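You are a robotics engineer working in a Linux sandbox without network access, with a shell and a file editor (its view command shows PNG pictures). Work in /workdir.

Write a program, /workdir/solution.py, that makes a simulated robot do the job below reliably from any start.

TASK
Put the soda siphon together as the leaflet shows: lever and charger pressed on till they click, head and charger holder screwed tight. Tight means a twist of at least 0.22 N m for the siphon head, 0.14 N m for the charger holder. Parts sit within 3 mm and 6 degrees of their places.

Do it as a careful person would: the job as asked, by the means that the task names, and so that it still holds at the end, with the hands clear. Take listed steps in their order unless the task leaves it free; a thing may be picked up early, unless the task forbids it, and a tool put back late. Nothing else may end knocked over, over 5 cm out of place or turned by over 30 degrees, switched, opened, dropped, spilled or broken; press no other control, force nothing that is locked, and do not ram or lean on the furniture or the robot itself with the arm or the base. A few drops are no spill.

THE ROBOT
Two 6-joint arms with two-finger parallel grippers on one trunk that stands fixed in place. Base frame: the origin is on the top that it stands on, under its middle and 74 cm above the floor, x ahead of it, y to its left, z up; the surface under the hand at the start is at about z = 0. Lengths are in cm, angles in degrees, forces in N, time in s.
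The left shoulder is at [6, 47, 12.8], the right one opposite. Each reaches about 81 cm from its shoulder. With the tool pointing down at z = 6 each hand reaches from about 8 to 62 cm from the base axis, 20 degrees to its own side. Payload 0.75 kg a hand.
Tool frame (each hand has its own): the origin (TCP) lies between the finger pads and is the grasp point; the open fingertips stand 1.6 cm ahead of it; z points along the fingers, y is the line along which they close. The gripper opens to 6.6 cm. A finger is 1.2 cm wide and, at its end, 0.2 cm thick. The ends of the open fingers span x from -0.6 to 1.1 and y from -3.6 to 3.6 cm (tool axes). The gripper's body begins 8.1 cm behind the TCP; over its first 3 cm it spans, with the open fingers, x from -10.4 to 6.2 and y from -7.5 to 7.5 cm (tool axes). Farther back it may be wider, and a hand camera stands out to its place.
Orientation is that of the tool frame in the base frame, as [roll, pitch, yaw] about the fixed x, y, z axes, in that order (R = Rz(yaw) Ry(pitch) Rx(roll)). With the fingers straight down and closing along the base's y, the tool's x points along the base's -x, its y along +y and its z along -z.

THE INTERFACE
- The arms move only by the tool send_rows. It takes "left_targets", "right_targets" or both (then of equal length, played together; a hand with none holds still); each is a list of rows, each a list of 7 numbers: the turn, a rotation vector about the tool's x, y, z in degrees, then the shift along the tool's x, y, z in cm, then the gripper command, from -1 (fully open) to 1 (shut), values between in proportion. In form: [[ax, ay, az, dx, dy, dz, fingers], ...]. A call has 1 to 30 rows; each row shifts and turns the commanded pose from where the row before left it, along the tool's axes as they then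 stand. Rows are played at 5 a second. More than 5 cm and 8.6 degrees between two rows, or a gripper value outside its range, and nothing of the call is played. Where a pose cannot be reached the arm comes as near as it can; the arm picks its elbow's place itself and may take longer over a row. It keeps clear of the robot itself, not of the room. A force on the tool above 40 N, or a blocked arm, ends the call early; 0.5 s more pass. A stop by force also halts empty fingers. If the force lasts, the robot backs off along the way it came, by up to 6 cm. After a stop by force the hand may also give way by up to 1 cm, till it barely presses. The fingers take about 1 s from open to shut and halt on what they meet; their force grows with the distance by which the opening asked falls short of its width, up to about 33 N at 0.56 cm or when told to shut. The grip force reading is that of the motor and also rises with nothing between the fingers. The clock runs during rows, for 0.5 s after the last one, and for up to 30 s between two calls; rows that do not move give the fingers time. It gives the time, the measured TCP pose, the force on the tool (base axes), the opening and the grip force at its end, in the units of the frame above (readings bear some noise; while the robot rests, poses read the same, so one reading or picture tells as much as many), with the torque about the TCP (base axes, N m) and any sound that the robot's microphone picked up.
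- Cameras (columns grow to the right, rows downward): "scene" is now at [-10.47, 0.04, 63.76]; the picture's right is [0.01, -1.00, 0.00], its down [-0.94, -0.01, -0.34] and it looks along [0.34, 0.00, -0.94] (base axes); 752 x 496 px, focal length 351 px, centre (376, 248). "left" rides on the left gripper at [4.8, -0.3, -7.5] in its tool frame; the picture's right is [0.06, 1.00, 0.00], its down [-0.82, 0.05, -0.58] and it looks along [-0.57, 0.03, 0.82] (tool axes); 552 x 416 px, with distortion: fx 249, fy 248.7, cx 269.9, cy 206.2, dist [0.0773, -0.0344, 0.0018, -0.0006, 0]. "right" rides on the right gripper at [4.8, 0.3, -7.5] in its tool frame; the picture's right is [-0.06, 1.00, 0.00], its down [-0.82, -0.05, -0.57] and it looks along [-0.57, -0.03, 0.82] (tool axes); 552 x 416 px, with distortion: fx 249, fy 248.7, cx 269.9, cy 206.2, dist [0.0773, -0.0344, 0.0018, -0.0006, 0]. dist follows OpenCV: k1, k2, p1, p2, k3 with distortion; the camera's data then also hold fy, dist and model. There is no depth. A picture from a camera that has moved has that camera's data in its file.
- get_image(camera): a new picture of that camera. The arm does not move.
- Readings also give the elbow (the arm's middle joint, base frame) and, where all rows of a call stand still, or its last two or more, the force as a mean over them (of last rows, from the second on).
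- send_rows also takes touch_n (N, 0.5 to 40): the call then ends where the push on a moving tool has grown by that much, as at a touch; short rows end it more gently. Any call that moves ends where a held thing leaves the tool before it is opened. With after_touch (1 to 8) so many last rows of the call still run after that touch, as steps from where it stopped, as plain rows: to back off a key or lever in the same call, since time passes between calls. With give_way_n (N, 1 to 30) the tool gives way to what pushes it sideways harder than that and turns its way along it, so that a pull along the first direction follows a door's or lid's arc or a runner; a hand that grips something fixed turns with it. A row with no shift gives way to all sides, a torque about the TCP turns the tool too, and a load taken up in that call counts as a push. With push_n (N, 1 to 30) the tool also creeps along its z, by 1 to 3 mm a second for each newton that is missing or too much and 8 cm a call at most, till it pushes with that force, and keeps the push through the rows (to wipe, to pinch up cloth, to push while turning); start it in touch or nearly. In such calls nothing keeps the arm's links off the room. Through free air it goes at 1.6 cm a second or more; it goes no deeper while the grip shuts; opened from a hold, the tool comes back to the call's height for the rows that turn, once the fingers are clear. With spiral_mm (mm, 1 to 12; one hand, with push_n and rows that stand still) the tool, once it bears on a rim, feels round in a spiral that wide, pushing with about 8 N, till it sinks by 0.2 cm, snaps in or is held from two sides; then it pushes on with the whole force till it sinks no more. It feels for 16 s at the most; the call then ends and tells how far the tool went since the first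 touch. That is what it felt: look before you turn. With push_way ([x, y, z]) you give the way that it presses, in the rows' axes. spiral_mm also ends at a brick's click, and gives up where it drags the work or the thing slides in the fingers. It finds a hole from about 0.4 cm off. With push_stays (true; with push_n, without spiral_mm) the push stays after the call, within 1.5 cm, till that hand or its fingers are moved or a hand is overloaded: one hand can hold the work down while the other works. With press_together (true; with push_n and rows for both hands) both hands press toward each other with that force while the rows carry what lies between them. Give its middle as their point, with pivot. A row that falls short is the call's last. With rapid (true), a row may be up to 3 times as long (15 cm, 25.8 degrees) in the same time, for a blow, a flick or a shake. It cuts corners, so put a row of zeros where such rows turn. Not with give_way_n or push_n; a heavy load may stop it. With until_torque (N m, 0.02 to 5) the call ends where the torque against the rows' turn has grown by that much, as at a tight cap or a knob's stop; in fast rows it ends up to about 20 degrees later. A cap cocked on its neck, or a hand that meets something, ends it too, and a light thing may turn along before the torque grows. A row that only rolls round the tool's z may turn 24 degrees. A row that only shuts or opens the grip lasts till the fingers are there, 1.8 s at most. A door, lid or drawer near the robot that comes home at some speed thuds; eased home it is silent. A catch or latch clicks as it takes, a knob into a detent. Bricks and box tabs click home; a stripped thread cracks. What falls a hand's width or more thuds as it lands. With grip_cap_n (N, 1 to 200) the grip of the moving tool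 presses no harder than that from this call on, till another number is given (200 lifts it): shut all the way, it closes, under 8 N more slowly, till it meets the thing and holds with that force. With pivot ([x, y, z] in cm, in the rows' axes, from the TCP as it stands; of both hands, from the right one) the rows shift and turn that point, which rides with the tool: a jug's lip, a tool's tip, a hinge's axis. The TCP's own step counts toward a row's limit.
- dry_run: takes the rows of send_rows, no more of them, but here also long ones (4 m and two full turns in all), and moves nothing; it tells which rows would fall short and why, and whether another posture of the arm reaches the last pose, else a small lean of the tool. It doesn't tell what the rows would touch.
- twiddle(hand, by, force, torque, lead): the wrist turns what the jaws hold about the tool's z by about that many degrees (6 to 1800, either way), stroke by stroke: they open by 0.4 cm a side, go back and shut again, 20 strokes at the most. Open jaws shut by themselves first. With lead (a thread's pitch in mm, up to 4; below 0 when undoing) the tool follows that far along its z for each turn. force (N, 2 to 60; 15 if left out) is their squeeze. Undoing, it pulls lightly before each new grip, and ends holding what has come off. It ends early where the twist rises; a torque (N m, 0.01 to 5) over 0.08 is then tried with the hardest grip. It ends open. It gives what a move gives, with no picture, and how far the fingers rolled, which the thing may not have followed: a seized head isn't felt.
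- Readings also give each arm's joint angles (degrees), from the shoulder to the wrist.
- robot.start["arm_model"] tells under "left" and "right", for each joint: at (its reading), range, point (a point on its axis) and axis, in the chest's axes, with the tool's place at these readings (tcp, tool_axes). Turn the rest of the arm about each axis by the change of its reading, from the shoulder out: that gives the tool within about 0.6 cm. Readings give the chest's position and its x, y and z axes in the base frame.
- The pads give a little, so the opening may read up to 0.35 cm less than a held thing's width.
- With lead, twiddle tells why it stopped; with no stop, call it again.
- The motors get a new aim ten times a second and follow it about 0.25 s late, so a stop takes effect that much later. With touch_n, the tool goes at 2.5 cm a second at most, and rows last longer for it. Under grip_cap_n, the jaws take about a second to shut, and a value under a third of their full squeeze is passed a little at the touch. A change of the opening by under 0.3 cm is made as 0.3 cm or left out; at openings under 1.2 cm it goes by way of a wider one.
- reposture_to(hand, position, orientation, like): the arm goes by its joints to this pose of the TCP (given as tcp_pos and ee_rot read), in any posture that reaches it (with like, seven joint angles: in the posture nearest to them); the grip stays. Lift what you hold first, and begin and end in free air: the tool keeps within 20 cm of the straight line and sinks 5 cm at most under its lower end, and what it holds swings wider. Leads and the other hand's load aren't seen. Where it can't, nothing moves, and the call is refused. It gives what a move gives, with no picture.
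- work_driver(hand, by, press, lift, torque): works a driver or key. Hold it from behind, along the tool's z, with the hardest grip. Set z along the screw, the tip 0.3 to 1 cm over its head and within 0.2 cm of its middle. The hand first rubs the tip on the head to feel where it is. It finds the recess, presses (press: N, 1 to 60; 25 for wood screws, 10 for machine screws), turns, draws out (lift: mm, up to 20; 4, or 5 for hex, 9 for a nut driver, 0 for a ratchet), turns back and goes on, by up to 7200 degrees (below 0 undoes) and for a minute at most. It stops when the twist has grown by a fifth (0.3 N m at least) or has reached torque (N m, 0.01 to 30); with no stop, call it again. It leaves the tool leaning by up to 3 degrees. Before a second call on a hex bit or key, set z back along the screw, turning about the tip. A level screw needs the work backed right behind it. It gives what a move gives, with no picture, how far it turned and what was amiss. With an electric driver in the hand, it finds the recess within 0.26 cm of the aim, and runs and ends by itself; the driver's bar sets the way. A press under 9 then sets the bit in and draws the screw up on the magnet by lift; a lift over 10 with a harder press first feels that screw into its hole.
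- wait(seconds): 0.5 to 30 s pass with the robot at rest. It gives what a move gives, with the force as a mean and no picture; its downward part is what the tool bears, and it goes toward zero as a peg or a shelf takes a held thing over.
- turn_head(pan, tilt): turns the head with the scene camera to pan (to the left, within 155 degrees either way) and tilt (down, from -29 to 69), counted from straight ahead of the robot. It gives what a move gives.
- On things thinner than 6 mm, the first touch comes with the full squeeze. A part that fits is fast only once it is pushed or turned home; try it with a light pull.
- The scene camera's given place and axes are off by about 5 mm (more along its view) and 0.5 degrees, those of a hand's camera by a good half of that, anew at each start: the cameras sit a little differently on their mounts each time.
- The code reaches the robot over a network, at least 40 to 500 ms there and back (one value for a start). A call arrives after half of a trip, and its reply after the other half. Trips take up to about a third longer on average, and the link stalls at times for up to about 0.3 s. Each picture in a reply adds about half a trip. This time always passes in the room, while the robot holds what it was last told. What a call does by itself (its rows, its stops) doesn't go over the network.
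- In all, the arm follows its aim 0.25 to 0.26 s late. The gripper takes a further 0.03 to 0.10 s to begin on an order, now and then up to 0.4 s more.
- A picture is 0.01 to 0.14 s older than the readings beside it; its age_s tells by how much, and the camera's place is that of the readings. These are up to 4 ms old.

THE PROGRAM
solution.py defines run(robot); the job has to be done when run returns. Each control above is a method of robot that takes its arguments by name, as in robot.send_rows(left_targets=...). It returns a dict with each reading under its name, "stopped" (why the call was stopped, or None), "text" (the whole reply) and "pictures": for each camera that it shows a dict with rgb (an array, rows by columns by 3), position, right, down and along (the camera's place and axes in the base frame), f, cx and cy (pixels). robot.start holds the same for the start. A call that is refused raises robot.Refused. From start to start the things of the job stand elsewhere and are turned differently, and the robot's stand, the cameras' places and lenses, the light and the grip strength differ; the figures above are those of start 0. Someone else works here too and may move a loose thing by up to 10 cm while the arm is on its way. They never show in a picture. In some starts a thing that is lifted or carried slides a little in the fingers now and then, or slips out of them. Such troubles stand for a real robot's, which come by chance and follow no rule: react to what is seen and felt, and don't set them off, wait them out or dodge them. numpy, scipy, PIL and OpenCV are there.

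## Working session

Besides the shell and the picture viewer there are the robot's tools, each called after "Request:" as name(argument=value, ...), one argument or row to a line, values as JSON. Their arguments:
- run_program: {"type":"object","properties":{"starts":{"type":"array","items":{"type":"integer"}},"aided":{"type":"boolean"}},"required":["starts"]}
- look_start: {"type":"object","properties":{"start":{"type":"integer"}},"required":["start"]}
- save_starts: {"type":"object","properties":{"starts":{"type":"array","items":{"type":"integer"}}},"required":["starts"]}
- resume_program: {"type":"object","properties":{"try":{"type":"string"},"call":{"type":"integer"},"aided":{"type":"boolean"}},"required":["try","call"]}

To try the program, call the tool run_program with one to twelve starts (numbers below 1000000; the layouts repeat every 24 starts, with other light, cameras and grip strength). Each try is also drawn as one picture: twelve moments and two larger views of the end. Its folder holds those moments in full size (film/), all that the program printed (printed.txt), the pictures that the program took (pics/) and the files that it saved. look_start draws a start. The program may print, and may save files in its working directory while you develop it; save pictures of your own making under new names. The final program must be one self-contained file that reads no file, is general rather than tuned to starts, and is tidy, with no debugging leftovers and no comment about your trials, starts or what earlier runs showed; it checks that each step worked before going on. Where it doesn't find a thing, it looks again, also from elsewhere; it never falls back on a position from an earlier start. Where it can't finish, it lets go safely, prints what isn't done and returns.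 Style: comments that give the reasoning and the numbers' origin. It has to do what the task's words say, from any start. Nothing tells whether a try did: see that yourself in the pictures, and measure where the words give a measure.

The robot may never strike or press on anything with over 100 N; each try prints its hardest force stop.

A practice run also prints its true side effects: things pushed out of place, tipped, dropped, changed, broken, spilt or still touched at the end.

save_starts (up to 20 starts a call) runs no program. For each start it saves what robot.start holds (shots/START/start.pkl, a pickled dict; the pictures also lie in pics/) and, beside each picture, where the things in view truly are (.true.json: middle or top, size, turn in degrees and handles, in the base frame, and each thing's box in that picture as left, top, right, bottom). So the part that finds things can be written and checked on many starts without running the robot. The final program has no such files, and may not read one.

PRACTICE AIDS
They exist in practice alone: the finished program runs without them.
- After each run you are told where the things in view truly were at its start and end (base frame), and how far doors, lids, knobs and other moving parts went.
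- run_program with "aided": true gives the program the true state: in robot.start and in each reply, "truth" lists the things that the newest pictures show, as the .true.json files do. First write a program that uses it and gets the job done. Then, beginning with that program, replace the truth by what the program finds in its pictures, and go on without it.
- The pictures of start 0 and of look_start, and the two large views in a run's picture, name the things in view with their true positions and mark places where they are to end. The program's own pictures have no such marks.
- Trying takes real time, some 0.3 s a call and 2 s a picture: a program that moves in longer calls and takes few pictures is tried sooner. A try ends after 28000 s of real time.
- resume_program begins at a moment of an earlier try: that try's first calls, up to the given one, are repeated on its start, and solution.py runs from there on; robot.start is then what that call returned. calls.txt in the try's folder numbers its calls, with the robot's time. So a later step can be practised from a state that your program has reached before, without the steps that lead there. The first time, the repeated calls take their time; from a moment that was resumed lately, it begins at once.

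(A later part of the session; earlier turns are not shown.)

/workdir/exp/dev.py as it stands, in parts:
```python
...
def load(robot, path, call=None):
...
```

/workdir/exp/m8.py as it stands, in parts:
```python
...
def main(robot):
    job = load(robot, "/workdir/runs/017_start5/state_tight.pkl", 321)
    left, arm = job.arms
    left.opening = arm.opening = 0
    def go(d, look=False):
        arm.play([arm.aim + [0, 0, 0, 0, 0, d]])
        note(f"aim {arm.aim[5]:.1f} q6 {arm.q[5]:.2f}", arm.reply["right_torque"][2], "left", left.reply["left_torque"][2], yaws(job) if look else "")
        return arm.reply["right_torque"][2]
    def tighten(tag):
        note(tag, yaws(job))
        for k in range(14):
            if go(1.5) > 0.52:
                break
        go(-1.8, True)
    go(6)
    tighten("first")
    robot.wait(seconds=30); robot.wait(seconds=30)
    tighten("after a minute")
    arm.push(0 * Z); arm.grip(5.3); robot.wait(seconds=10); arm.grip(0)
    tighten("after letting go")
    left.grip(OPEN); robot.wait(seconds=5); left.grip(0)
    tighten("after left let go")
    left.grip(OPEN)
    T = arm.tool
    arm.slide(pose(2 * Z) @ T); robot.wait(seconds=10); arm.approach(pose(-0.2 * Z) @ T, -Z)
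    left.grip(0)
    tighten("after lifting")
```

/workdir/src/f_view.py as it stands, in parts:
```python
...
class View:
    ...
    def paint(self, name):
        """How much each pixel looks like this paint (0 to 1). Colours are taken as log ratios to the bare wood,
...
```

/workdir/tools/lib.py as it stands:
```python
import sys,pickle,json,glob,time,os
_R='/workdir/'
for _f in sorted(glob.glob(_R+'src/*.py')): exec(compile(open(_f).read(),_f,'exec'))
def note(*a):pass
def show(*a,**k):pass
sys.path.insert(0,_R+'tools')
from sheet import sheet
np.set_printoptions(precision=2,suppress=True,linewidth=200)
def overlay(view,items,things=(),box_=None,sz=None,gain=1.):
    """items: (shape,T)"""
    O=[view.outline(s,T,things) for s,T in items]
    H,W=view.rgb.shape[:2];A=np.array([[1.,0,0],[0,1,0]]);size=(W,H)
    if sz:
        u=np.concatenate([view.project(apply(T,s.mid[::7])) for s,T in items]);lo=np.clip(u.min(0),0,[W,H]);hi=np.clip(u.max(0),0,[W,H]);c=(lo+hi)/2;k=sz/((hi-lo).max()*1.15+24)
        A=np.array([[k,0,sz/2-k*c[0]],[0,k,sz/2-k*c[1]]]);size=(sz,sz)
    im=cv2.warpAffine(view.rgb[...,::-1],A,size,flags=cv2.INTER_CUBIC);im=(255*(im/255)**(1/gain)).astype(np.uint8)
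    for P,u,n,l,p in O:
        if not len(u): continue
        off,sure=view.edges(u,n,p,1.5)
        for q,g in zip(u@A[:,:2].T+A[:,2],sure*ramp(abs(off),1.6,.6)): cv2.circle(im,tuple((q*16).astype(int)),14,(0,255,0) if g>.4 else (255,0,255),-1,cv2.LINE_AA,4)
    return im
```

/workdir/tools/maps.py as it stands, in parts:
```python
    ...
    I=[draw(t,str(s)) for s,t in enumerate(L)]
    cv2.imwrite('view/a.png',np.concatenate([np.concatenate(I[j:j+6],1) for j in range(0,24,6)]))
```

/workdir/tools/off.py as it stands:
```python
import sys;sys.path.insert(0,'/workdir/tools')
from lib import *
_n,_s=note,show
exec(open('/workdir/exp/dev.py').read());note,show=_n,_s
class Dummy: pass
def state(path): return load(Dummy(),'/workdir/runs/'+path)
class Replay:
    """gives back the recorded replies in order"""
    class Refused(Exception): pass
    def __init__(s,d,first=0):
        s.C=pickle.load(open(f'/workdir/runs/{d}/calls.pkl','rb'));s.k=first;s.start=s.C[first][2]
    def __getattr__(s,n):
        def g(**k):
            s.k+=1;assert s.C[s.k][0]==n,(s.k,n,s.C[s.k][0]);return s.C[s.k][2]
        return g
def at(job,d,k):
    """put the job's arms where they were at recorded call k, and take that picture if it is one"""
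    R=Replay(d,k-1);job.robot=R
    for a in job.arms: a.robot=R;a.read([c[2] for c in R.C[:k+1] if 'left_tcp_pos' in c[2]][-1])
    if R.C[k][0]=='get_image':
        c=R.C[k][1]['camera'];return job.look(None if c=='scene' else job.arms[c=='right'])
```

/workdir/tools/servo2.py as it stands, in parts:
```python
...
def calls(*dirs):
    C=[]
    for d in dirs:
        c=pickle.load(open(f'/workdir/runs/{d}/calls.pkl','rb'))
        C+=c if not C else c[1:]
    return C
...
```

Request:
resume_program(
  try="017_start5",
  call=321,
  aided=true,
)

```text
start 5: the program ran to its end; ended at 805 s after 58 calls; force stops 0; side effects: siphon bottle is still touched; siphon head is still touched; picture: runs/034_start5/film.png
truly, at the start (base frame, cm): soda siphon bottle middle [16.9, 3.2, 7.7], turned -120.0 degrees; neck tube middle [3.2, 24.8, 2.4], turned 27.0 degrees; dip tube middle [14.2, 25.0, 8.2], turned -98.0 degrees; gasket middle [3.6, 19.0, 0.4], turned -81.0 degrees; siphon head middle [12.6, -17.3, 2.8], turned -172.0 degrees; siphon lever middle [4.9, -31.0, 0.9], turned 4.0 degrees; soda charger middle [8.3, -7.4, 0.9], turned 52.0 degrees; charger holder middle [-2.5, -22.6, 1.4], turned 94.0 degrees; leaflet middle [38.1, -4.0, 13.3], turned -87.0 degrees; drying block middle [14.2, 25.0, 1.5], turned -98.0 degrees; leaflet middle [60.1, 1.0, 13.3], turned 90.0 degrees
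truly, at the end (base frame, cm): soda siphon bottle middle [16.8, 3.0, 7.7], turned -124.0 degrees; siphon head middle [18.6, 1.8, 17.0], turned 22.0 degrees; siphon lever middle [4.9, -31.0, 0.9], turned 4.0 degrees; soda charger middle [8.3, -7.4, 0.9], turned 52.0 degrees; charger holder middle [-2.5, -22.6, 1.4], turned 94.0 degrees; leaflet middle [38.1, -4.0, 13.3], turned -87.0 degrees; drying block middle [14.2, 25.0, 1.5], turned -98.0 degrees
```

```bash
cd /workdir; d=$(ls runs | tail -1); echo $d; cat runs/$d/log.txt | cut -c1-230 | head -90
```

```text
034_start5
322 aim 86.4 q6 85.72 0.07 left -0.06 
323 first [('ttle', -122.0, 0), ('head', 36.0, 0)]
324 aim 87.9 q6 87.53 0.10 left 0.00 
325 aim 89.4 q6 88.48 0.11 left -0.10 
326 aim 90.9 q6 90.09 0.24 left -0.09 
327 aim 92.4 q6 91.22 0.33 left -0.17 
328 aim 93.9 q6 92.42 0.43 left -0.28 
329 aim 95.4 q6 93.52 0.40 left -0.20 
330 aim 96.9 q6 94.82 0.46 left -0.36 
331 aim 98.4 q6 96.43 0.59 left -0.34 
333 aim 96.6 q6 96.53 0.08 left -0.06 [('ttle', -122.0, 0), ('head', 26.0, 0)]
336 after a minute [('ttle', -122.0, 0), ('head', 25.0, 0)]
337 aim 98.1 q6 96.41 0.36 left -0.27 
338 aim 99.6 q6 96.99 0.59 left -0.34 
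340 aim 97.8 q6 97.09 0.29 left -0.14 [('ttle', -123.0, 0), ('head', 25.0, 0)]
345 after letting go [('ttle', -123.0, 0), ('head', 25.0, 0)]
346 aim 98.6 q6 97.22 0.39 left -0.23 
347 aim 100.1 q6 98.02 0.56 left -0.44 
349 aim 98.3 q6 98.13 0.11 left -0.18 [('ttle', -123.0, 0), ('head', 24.0, 0)]
353 after left let go [('ttle', -124.0, 0), ('head', 23.0, 0)]
354 aim 99.8 q6 98.40 0.35 left -0.33 
355 aim 101.3 q6 98.93 0.63 left -0.54 
357 aim 99.5 q6 99.00 0.16 left -0.21 [('ttle', -124.0, 0), ('head', 23.0, 0)]
362    creep [-0.01  0.03 -0.18] 0.10 [ 0.49 -0.31 -0.13] -5.98
363    creep [-0.02  0.01 -0.19] 0.21 [ 0.38 -0.28 -0.12] -8.70
364    creep [-0.01  0.07 -0.19] 0.31 [ 0.07 -0.23 -0.11] -3.16
365    creep [ 0.    0.05 -0.19] 0.42 [-0.01 -0.27 -0.11] -3.58
366    creep [-0.    0.01 -0.19] 0.53 [-0.3  -0.23 -0.1 ] -3.59
367    creep [ 0.01  0.02 -0.19] 0.64 [-0.56 -0.16 -0.1 ] -0.62
368    creep [ 0.01  0.04 -0.18] 0.73 [-0.82 -0.12 -0.08] 0.40
369    creep [ 0.01  0.04 -0.18] 0.84 [-0.86 -0.11 -0.08] -3.07
370    creep [ 0.    0.02 -0.16] 0.92 [-1.25 -0.01 -0.07] 2.00
371    creep [ 0.    0.03 -0.17] 1.00 [-1.27  0.   -0.07] 0.97
372    creep [-0.01 -0.   -0.15] 1.07 [-1.4   0.   -0.06] 2.51
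373    creep [-0.03 -0.   -0.14] 1.14 [-1.58  0.06 -0.04] 4.17
375 after lifting [('ttle', -124.0, 0), ('head', 23.0, 0)]
376 aim 101.2 q6 99.11 0.50 left -0.59 
377 aim 102.7 q6 100.02 0.65 left -0.76 
379 aim 100.9 q6 100.08 0.25 left -0.39 [('ttle', -124.0, 0), ('head', 22.0, 0)]
```

```bash
cd /workdir && cat > /tmp/t.py <<'E'
import sys;sys.path.insert(0,'/workdir/tools')
from off import *
job=state('017_start5/state_tight.pkl')
C=pickle.load(open('runs/020_start5/calls.pkl','rb'))
ks=[k for k,c in enumerate(C) if c[0]=='get_image' and c[1]['camera']=='left']
print(ks)
ims=[]
for k in ks[:2]:
    v=at(job,'020_start5',k)
    ims.append(np.concatenate([v.rgb[...,::-1],np.repeat((255*v.paint('teal'))[...,None],3,2).astype(np.uint8)],1))
    print(v.wood,v.rgb[100,150:420:20])
cv2.imwrite('view/a.png',np.concatenate(ims))
E
python3 /tmp/t.py
```

```text
[20, 22]
[188. 144. 101.] [[217 220 212]
 [203 205 208]
 [226 226 223]
 [142 157 145]
 [ 34  96 103]
 [ 14  74  79]
 [ 11  59  59]
 [  0  63  65]
 [ 16  75  75]
 [ 46  89  90]
 [101 124 118]
 [197 189 178]
 [204 195 182]
 [ 81  91  84]]
[188. 144. 101.] [[104 108  96]
 [210 212 215]
 [217 212 210]
 [125 135 125]
 [ 30  66  66]
 [  6  57  56]
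 [ 10  60  61]
 [  6  67  66]
 [ 10  57  55]
 [ 31  65  63]
 [ 35  78  76]
 [201 194 181]
 [201 192 178]
 [199 191 177]]
```

View /workdir/view/a.png

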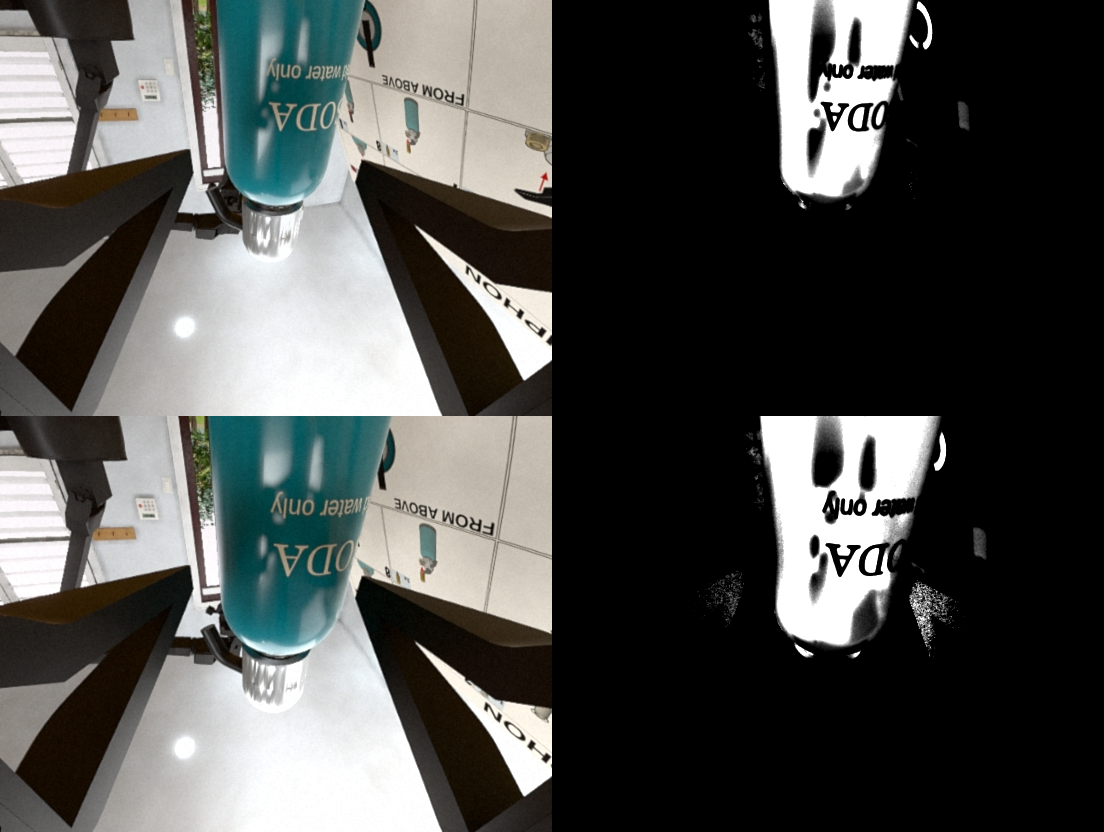

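```bash
cd /workdir && wc -l src/*.py exp/*.py tools/*.py && cat src/a_geo.py src/b_shape.py src/c_kin.py src/d_body.py
```

```text
    64 src/a_geo.py
   119 src/b_shape.py
    93 src/c_kin.py
   116 src/d_body.py
   279 src/e_arm.py
   213 src/f_view.py
   121 src/g_find.py
    91 src/h_calib.py
    69 src/i_grasp.py
    95 src/j_cell.py
    93 src/k_hand.py
    82 src/l_job.py
    57 exp/arm0.py
    83 exp/b2.py
    45 exp/base.py
    86 exp/dev.py
    99 exp/h.py
    12 exp/m1.py
    58 exp/m2.py
    46 exp/m3.py
    23 exp/m4.py
     8 exp/m5.py
    37 exp/m6.py
    65 exp/m7.py
    35 exp/m8.py
    10 exp/rec.py
    13 exp/survey.py
    97 tools/ba.py
    19 tools/cal5.py
    10 tools/calls.py
    72 tools/epi.py
    44 tools/gauge.py
    43 tools/geo.py
    39 tools/grip.py
    16 tools/idp.py
    19 tools/idq.py
    44 tools/kinfit.py
    23 tools/lag.py
    17 tools/lag2.py
    21 tools/lib.py
    35 tools/lin.py
    28 tools/lin2.py
    16 tools/maps.py
    33 tools/mock.py
    21 tools/off.py
    16 tools/plot.py
    25 tools/replay.py
    18 tools/servo.py
    37 tools/servo2.py
    44 tools/shapes0.py
    57 tools/shapes1.py
    15 tools/sheet.py
    44 tools/t_find.py
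    15 tools/t_leaf.py
    25 tools/t_plan.py
     7 tools/tab.py
  3012 total
from collections import namedtuple

import cv2
import numpy as np
from scipy.sparse.csgraph import dijkstra
from scipy.spatial.transform import Rotation

# ---------------------------------------------------------------- geometry
# Lengths are in cm and angles in degrees; a pose is a 4 x 4 matrix.

X, Y, Z = np.eye(3)
SIDE = {"left": 1, "right": -1}
OTHER = {"left": "right", "right": "left"}
inv = np.linalg.inv
norm = np.linalg.norm


def unit(v):
    return v / (norm(v, axis=-1, keepdims=True) + 1e-12)


def rot(vector):
    return Rotation.from_rotvec(np.radians(vector)).as_matrix()


def rotvec(R):
    return np.degrees(Rotation.from_matrix(R).as_rotvec())


def pose(p=(0, 0, 0), R=np.eye(3)):
    p, R = np.asarray(p, float), np.asarray(R, float)
    T = np.zeros(np.broadcast_shapes(p.shape[:-1], R.shape[:-2]) + (4, 4))
    T[..., :3, :3], T[..., :3, 3], T[..., 3, 3] = R, p, 1
    return T


def turn(vector):
    return pose(R=rot(vector))


def apply(T, points):
    return points @ np.swapaxes(T[..., :3, :3], -1, -2) + (T[:3, 3] if T.ndim == 2 else T[..., None, :3, 3])


def nudge(T, step):
    """T shifted by step[:3] and turned about its own origin by step[3:], both in the outer axes."""
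    return pose(T[:3, 3] + step[:3], rot(step[3:]) @ T[:3, :3])


def gap(A, B):
    """The step that nudges A onto B."""
    return np.r_[B[:3, 3] - A[:3, 3], rotvec(B[:3, :3] @ A[:3, :3].T)]


def wrap(angle):
    return (angle + 180) % 360 - 180


def heading(v):
    return np.degrees(np.arctan2(v[..., 1], v[..., 0]))


def angle_between(a, b):
    return np.degrees(np.arccos(np.clip((unit(a) * unit(b)).sum(-1), -1, 1)))


# ---------------------------------------------------------------- shapes

class Shape:
    """A surface made of skins, each a stack of rings with one paint for every band between two rings."""

    def __init__(self, *skins, grain=0.25):
        quads, paints, edges = [], [], []
        for rings, paint in skins:
            after = np.roll(rings, -1, axis=1)
            bands, sides = len(rings) - 1, rings.shape[1]
            face = len(paints) + np.arange(bands * sides).reshape(bands, sides)
            quads += list(np.stack([rings[:-1], after[:-1], after[1:], rings[1:]], 2).reshape(-1, 4, 3))
            paints += list(np.repeat(paint.split() * (bands if " " not in paint else 1), sides))
            edges += zip(rings[1:-1].reshape(-1, 3), after[1:-1].reshape(-1, 3), face[1:].ravel(), face[:-1].ravel())
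            edges += zip(rings[:-1].reshape(-1, 3), rings[1:].reshape(-1, 3),
                         np.roll(face, 1, axis=1).ravel(), face.ravel())
        self.quads, self.paint = np.array(quads), np.array(paints)
        self.normals = unit(np.cross(self.quads[:, 2] - self.quads[:, 0], self.quads[:, 3] - self.quads[:, 1]))
        # Every edge is cut into short pieces; each knows the faces to its left and to its right.
        a, b, left, right = map(np.array, zip(*edges))
        count = np.maximum(1, np.round(norm(b - a, axis=1) / grain)).astype(int)
        which = np.repeat(np.arange(len(a)), count)
        along = np.concatenate([(np.arange(n) + 0.5) / n for n in count])[:, None]
        self.mid = a[which] + along * (b - a)[which]
        self.run = ((b - a) / count[:, None])[which]
        self.left, self.right = left[which], right[which]
        corners = self.quads.reshape(-1, 3)
        self.centre = (corners.min(0) + corners.max(0)) / 2
        self.radius = norm(corners - self.centre, axis=1).max()

    def facing(self, eye):
        return ((eye - self.quads[:, 0]) * self.normals).sum(1) > 0

    def hides(self, eye, points, slack=0.12):
        """Which points lie behind this shape as seen from eye (all in the shape's own frame)."""
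        front = self.facing(eye)
        quads, rays = self.quads[front] - eye, points - eye
        inside = np.ones((len(rays), len(quads)), bool)
        for k in range(4):
            inside &= rays @ np.cross(quads[:, k], quads[:, (k + 1) % 4]).T <= 1e-9
        i, j = np.nonzero(inside)
        normals = self.normals[front][j]
        share = (quads[j, 0] * normals).sum(1) / np.minimum((rays[i] * normals).sum(1), -1e-9)
        hidden = np.zeros(len(rays), bool)
        hidden[i[(share > 0) & ((1 - share) * norm(rays[i], axis=1) > slack)]] = True
        return hidden

    def outline(self, eye):
        """The visible edge pieces: place, run, outward direction, paint inside and paint outside ("" if unknown)."""
        front = self.facing(eye)
        a, b = front[self.left], front[self.right]
        pick = np.nonzero((a != b) | (a & b & (self.paint[self.left] != self.paint[self.right])))[0]
        mid, a, b = self.mid[pick], a[pick], b[pick]
        run = self.run[pick] * np.where(a, 1, -1)[:, None]
        out = unit(np.cross(run, eye - mid))
        inner = self.paint[np.where(a, self.left[pick], self.right[pick])]
        outer = np.where(a & b, self.paint[self.right[pick]], "")
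        seen = ~self.hides(eye, mid + 0.02 * out * (outer == "")[:, None])
        return mid[seen], run[seen], out[seen], inner[seen], outer[seen]


def lathe(profile, paint, at=(0, 0, 0), sides=32):
    """A skin of revolution; the profile (radius, height) runs from the bottom outward, up, and inward."""
    r, z = np.array(profile, float).T[:, :, None]
    a = np.arange(sides) * 2 * np.pi / sides
    r = r * (1 + 0.33 * (np.pi / sides) ** 2)  # the polygon's mean radius is the circle's
    return np.stack([r * np.cos(a), r * np.sin(a), z + 0 * a], -1) + at, paint


def sweep(path, section, paint):
    """A skin with closed ends along a path in the y-z plane; section holds (along x, across) for its corners."""
    path = np.array(path, float)
    ways = unit(np.diff(path, axis=0))
    across = np.cross(unit(np.r_[ways[:1], ways[:-1] + ways[1:], ways[-1:]]), X)
    section = np.array(section, float)
    rings = path[:, None] + section[:, :1] * X + section[:, 1:] * across[:, None]
    return np.r_[rings[:1] * 0 + path[0], rings, rings[:1] * 0 + path[-1]], paint


def oblong(a, b):
    return np.array([(1, -1), (1, 1), (-1, 1), (-1, -1)]) * (a / 2, b / 2)


def box(size, foot, paint):
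    return sweep([foot, np.add(foot, size[2] * Z)], oblong(*size[:2]), paint)


def hoop(radius, sides=12):
    a = np.arange(sides) * 2 * np.pi / sides
    return radius * np.c_[np.cos(a), np.sin(a)]


# The parts as measured in close pictures, each upright as it is in the finished siphon, origin under its axis.
# Faces painted "any" mirror their surroundings or lie in shade; their edges are not looked for.
SOCKET = 3.42
SHAPES = {
    "bottle": Shape(lathe([(0, 0), (3.1, 0), (3.1, 0.9), (3, 0.9), (3, 11), (2.93, 11.95), (2.49, 13), (1.41, 13.55),
                           (1.41, 15.4), (1.13, 15.4), (1.13, 12), (0, 12)],
                          "any black any any any any any any white any any"), grain=0.3),
    "neck tube": Shape(lathe([(0.74, 0), (1.02, 0), (1.02, 4.6), (1.4, 4.6), (1.4, 4.8), (0.74, 4.8), (0.74, 0)],
                             "pale pale pale white white any")),
    "dip tube": Shape(lathe([(0, 0), (0.39, 0), (0.39, 13), (0.65, 13.75), (1.39, 13.75), (1.39, 13.95), (0.48, 13.95),
                             (0.48, 15.3), (0, 15.3)], "pale pale grey grey grey grey grey grey"), grain=0.4),
    "gasket": Shape(lathe([(0.56, 0), (1.34, 0), (1.34, 0.8), (0.56, 0.8), (0.56, 0)], "red")),
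    "head": Shape(lathe([(0, 0), (2.05, 0), (2.05, 2.4), (1.82, 4.3), (1, 4.5), (0, 4.6)], "any any any white white"),
                  lathe([(0, 2.6), (1.15, 2.6), (1.15, 3.6), (0.94, 3.6), (0.94, 4.67), (0.54, 4.67), (0.54, 3.6),
                         (0, 3.6)], "any any any gold gold any any", SOCKET * X, 24),
                  box((1, 1.5, 1), (2.2, 0, 2.6), "any"), box((0.78, 0.78, 1.1), (0, 0, 4.4), "any"),
                  sweep([(0, -1.7, 3.46), (0, -4.15, 3.39), (0, -5.47, 1.33)], hoop(0.53), "black")),
    "lever": Shape(box((1.57, 1.57, 1.04), (0, 0, 0), "black"), box((1.55, 2.02, 0.6), (0, 0.25, 1.04), "black"),
                   sweep([(0, 1.1, 1.47), (0, 5.22, 0.28)], oblong(1.38, 0.44), "black")),
    "charger": Shape(lathe([(0, 0), (0.42, 0), (0.42, 1.05), (0.88, 2.06), (0.88, 6.05), (0.64, 6.35), (0, 6.5)],
                           "gold", sides=24)),
    "holder": Shape(lathe([(0, 6), (1, 6), (1, 0), (1.34, 0), (1.34, 6.5), (1.1, 6.92), (0, 7)], "black", sides=24)),
    "block": Shape(box((19, 7, 3), (0, 0, 0), "any any birch"), grain=0.5),
    "leaflet": Shape(sweep([(0, 0, 0.1), (0, 15, 26.2)], oblong(42, 0.3), "paper"), grain=1.5),
}


# ---------------------------------------------------------------- kinematics
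# The chain and the joints' ranges are those of robot.start["arm_model"], without its dummy third joint.

LOW = np.array([-175, -104, 2, -175, -105, -175.0])
HIGH = np.array([175, 70, 178, 175, 126, 175.0])
AXES = np.array([-Z, Y, Y, -Z, Y, -Z])                 # of the left arm; the right one mirrors those along z
LINKS = np.array([(0, 0, 0), (6, 0, 30), (0, 0, 30), (0, 0, 0), (0, 0, 0), (0, 0, 20.0)])
MASSES = ((1, 0.79, (2, 0, 20.6)), (2, 0.32, (0, 0, 10.6)), (2, 0.41, (0, 0, 25.1)),
          (4, 0.12, (0, 0, 4.7)), (5, 0.55, (-0.8, 0, 10.5)))  # link, kg, place: typical of an arm of this size
DOWN = np.diag([-1.0, 1, -1])


def shoulder(hand):
    return np.array([6, 47 * SIDE[hand], 12.8])


def joint_axes(hand):
    return AXES * (1, 1, SIDE[hand])


def spin(axis, angle):
    """Rotation matrices about one unit axis, for an array of angles."""
    K = np.cross(np.eye(3), axis)
    a = np.radians(angle)[..., None, None]
    return np.eye(3) + np.sin(a) * K + (1 - np.cos(a)) * (K @ K)


def chain(q, hand):
    """Poses of the six links, each at its joint, and of the tool, for joint angles q (..., 6)."""
    R, p, out = np.eye(3), shoulder(hand), []
    for k, axis in enumerate(joint_axes(hand)):
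        R = R @ spin(axis, q[..., k])
        out.append(pose(p, R))
        p = p + R @ LINKS[k]
    return np.stack(out + [pose(p, R)], -3)


def forward(q, hand):
    return chain(q, hand)[..., 6, :, :]


def lever_arms(q, hand):
    """The joints' axes, and the places of the links, in the base frame."""
    links = chain(q, hand)
    return np.einsum("...kij,kj->...ki", links[..., :6, :3, :3], joint_axes(hand)), links


def jacobian(q, hand):
    """Shift (cm) and turn (degrees) of the tool for one degree of each joint."""
    axes, links = lever_arms(q, hand)
    return np.c_[np.radians(np.cross(axes, links[6, :3, 3] - links[:6, :3, 3])), axes].T


def gravity(q, hand):
    """The torque (N m) that the arm's own weight puts on each joint."""
    axes, links = lever_arms(q, hand)
    torque = np.zeros(q.shape)
    for k, mass, place in MASSES:
        arm = (links[..., k, :3, :] @ np.r_[place, 1])[..., None, :] - links[..., :k + 1, :3, 3]
        torque[..., :k + 1] += (axes[..., :k + 1, :] * np.cross(arm, -0.0981 * mass * Z)).sum(-1)
    return torque


def backward(T, hand, bend):
    """Joint angles for tool poses T, elbow up; bend (+1 or -1) is the sign of the wrist's pitch. NaN: too far."""
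    s, R = SIDE[hand], T[..., :3, :3]
    wrist = T[..., :3, 3] - LINKS[5, 2] * R[..., 2] - shoulder(hand)
    upper, fore, kink = norm(LINKS[1]), LINKS[2, 2], np.arctan2(LINKS[1, 0], LINKS[1, 2])
    cos = ((wrist ** 2).sum(-1) - upper ** 2 - fore ** 2) / (2 * upper * fore)
    fold = np.arccos(np.where(abs(cos) < 1, cos, np.nan))
    lean = (np.arctan2(norm(wrist[..., :2], axis=-1), wrist[..., 2])
            - np.arctan2(fore * np.sin(fold), upper + fore * np.cos(fold)))
    q2, q3 = np.degrees(lean - kink), np.degrees(fold + kink)
    W = np.swapaxes(spin(Z, heading(wrist)) @ spin(Y, q2 + q3), -1, -2) @ R
    q4 = np.degrees(np.arctan2(bend * W[..., 1, 2], bend * W[..., 0, 2]))
    q5 = bend * np.degrees(np.arccos(np.clip(W[..., 2, 2], -1, 1)))
    q6 = np.degrees(np.arctan2(bend * W[..., 2, 1], -bend * W[..., 2, 0]))
    return np.stack([-s * heading(wrist), q2, q3, -s * q4, q5, -s * q6], -1)


def refine(q, T, hand):
    """Joint angles near q (read to 0.1 degree) that agree with the finer reading T of the tool's pose."""
    weight = np.r_[[100] * 3, [20] * 3]
    A = np.r_[weight[:, None] * jacobian(q, hand), 25 * np.eye(6)]
    return q + np.linalg.lstsq(A, np.r_[weight * gap(forward(q, hand), T), np.zeros(6)], rcond=None)[0]


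def aimed(azimuth, tilt, roll=0):
    """Tool axes: straight down, then tilted toward the azimuth with the camera underneath, then rolled."""
    azimuth, tilt, roll = np.broadcast_arrays(azimuth, tilt, roll)
    return spin(Z, azimuth) @ spin(Y, -tilt) @ DOWN @ spin(Z, roll)


# ---------------------------------------------------------------- room
# The arms are sets of balls (x, y, z, radius); everything else is boxes and cylinders.

def balls(a, b, count):
    return np.linspace(a, b, count)


def solid(low, high, round_=False, frame=np.eye(4)):
    low, high = np.array(low, float), np.array(high, float)
    return frame @ pose((low + high) / 2), (high - low) / 2, round_


def post(radius, z0, z1, x=0.0, y=0.0, frame=np.eye(4)):
    return solid((x - radius, y - radius, z0), (x + radius, y + radius, z1), True, frame)


# The robot's fixed parts, from pictures: the camera mast, and each arm's plate, column and rear box.
STAND = [post(5, -1, 4.6), post(3.9, 4, 11), post(1.9, 0, 60, frame=pose(10 * Z, rot(-17.3 * Y)))]
for y in (47, -47):
    STAND += [post(10.4, -1, 1.1, 6, y), post(7, 0, 9, 6, y), post(5.5, 8, 15.5, 6, y),
              solid((-14, y - 5.5, -1), (0, y + 5.5, 6.5))]

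SOLIDS = {
    "bottle": [post(3.15, 0, 13.2), post(1.45, 13, 15.4)],
    "neck tube": [post(1.4, 0, 4.8)],
    "dip tube": [post(0.5, 0, 15.3), post(1.4, 13.7, 14)],
    "gasket": [post(1.35, 0, 0.8)],
    "head": [post(2.05, 0, 4.6), post(0.55, 4, 5.5), post(1.15, 2.6, 4.7, SOCKET), solid((-0.55, -6, 1), (0.55, -2, 4))],
    "lever": [solid((-0.8, -0.8, 0), (0.8, 5.3, 1.7))],
    "charger": [post(0.9, 0, 6.5)],
    "holder": [post(1.35, 0, 7)],
    "block": [solid((-9.5, -3.5, 0), (9.5, 3.5, 3))],
    # The board with all that stands under it, and whatever it may hide from the camera behind it.
    "leaflet": [solid((-21.3, 0, -20), (21.3, 30.7, 0.4), frame=turn(60 * X)), solid((-34, 18, 0), (34, 50, 27))],
}

PAD_X, TIP = 0.3, 1.6   # the fingers' centre line, and their tips, in the tool's frame
HAND = np.r_[balls((-0.4, -6.3, -9.2, 2.1), (-0.4, 6.3, -9.2, 2.1), 7),      # rail
             balls((1.1, -6.3, -9.2, 2.1), (1.1, 6.3, -9.2, 2.1), 7),
             balls((3.4, 0, -8.8, 1.0), (5.1, 0, -8.4, 1.7), 2),             # hand camera
             balls((-1.6, 0, -12, 3.6), (-9.4, 0, -12, 3.7), 4),             # motor and bracket
             balls((0, 0, -15.5, 4.2), (0, 0, -20, 4.2), 3)]                 # wrist
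FOREARM = balls((0, 0, 0, 3.8), (0, 0, 25, 3.8), 8)
UPPER_ARM = balls((0, 0, 7, 3.6), (0, 0, 30, 3.6), 7)


def finger_section(z):
    """Half the width, and the thickness, of the wedge-shaped finger at this z of the tool's frame."""
    back = np.minimum(TIP - z, 7.6)
    return 0.52 + 0.27 * back, 0.2 + 0.36 * back


def finger_balls(opening):
    z = np.array([1.5, 1.1, 0.5, -0.3, -1.3, -2.6, -4.1, -5.8, -7.2])
    half, thick = finger_section(z)
    return np.concatenate([np.c_[PAD_X + edge * (half - thick / 2), side * (opening + thick) / 2, z, 0.56 * thick]
                           for side in (1, -1) for edge in (1, -1)])


def finger_shape(opening, side, spare):
    """One finger as the hand camera sees it, made larger by spare on all sides."""
    rings = []
    for z in (-8, -8, -5, TIP + spare, TIP + spare):
        half, thick = finger_section(z - (z < 0))
        rings.append(np.c_[oblong(2 * (half + spare), thick + 2 * spare) + (PAD_X, side * (opening + thick) / 2),
                           [z] * 4])
    rings[0], rings[-1] = rings[0] * 0 + rings[0].mean(0), rings[-1] * 0 + rings[-1].mean(0)
    return np.array(rings), "black"


def placed(name, T):
    return [(T @ frame, half, round_) for frame, half, round_ in SOLIDS[name]]


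def distance(solids, points):
    """Signed distance from each point to the nearest solid."""
    flat = points.reshape(-1, 3).astype(np.float32)
    best = np.full(len(flat), 99.0, np.float32)
    for frame, half, round_ in solids:
        frame, half = frame.astype(np.float32), half.astype(np.float32)
        x, y, z = abs(frame[:3, :3].T @ (flat - frame[:3, 3]).T)
        x, y = (np.hypot(x, y) - half[0], np.float32(-99)) if round_ else (x - half[0], y - half[1])
        z = z - half[2]
        outside = np.sqrt(np.maximum(x, 0) ** 2 + np.maximum(y, 0) ** 2 + np.maximum(z, 0) ** 2)
        best = np.minimum(best, outside + np.minimum(np.maximum(np.maximum(x, y), z), 0))
    return best.reshape(points.shape[:-1])


def blocked(solids, spheres, eye, points):
    """Which points are hidden from eye by these solids and balls."""
    rays = points - eye
    hidden = np.zeros(len(rays), bool)
    for frame, half, round_ in solids:
        half = half * ((0.85, 0.85, 1) if round_ else 1)
        start, way = (eye - frame[:3, 3]) @ frame[:3, :3], rays @ frame[:3, :3] + 1e-9
        a, b = (-half - start) / way, (half - start) / way
        enter, leave = np.minimum(a, b).max(1), np.maximum(a, b).min(1)
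        hidden |= (enter < leave) & (leave > 0) & (enter < 1)
    centres, length = spheres[:, :3] - eye, norm(rays, axis=1)[:, None]
    along = (rays / length) @ centres.T
    inside = (centres ** 2).sum(1) - along ** 2 < spheres[:, 3] ** 2
    return hidden | (inside & (along > 0) & (along < length - spheres[:, 3])).any(1)


def spread(points, count):
    """So many of the points, as far from each other as can be."""
    chosen, far = [], norm(points - points.mean(0), axis=1)
    for _ in range(count):
        chosen.append(points[far.argmax()])
        far = np.minimum(far if len(chosen) > 1 else np.inf, norm(points - chosen[-1], axis=1))
    return np.array(chosen)


HULL = {name: spread(shape.mid, 70 if name == "bottle" else 24) for name, shape in SHAPES.items()}
```

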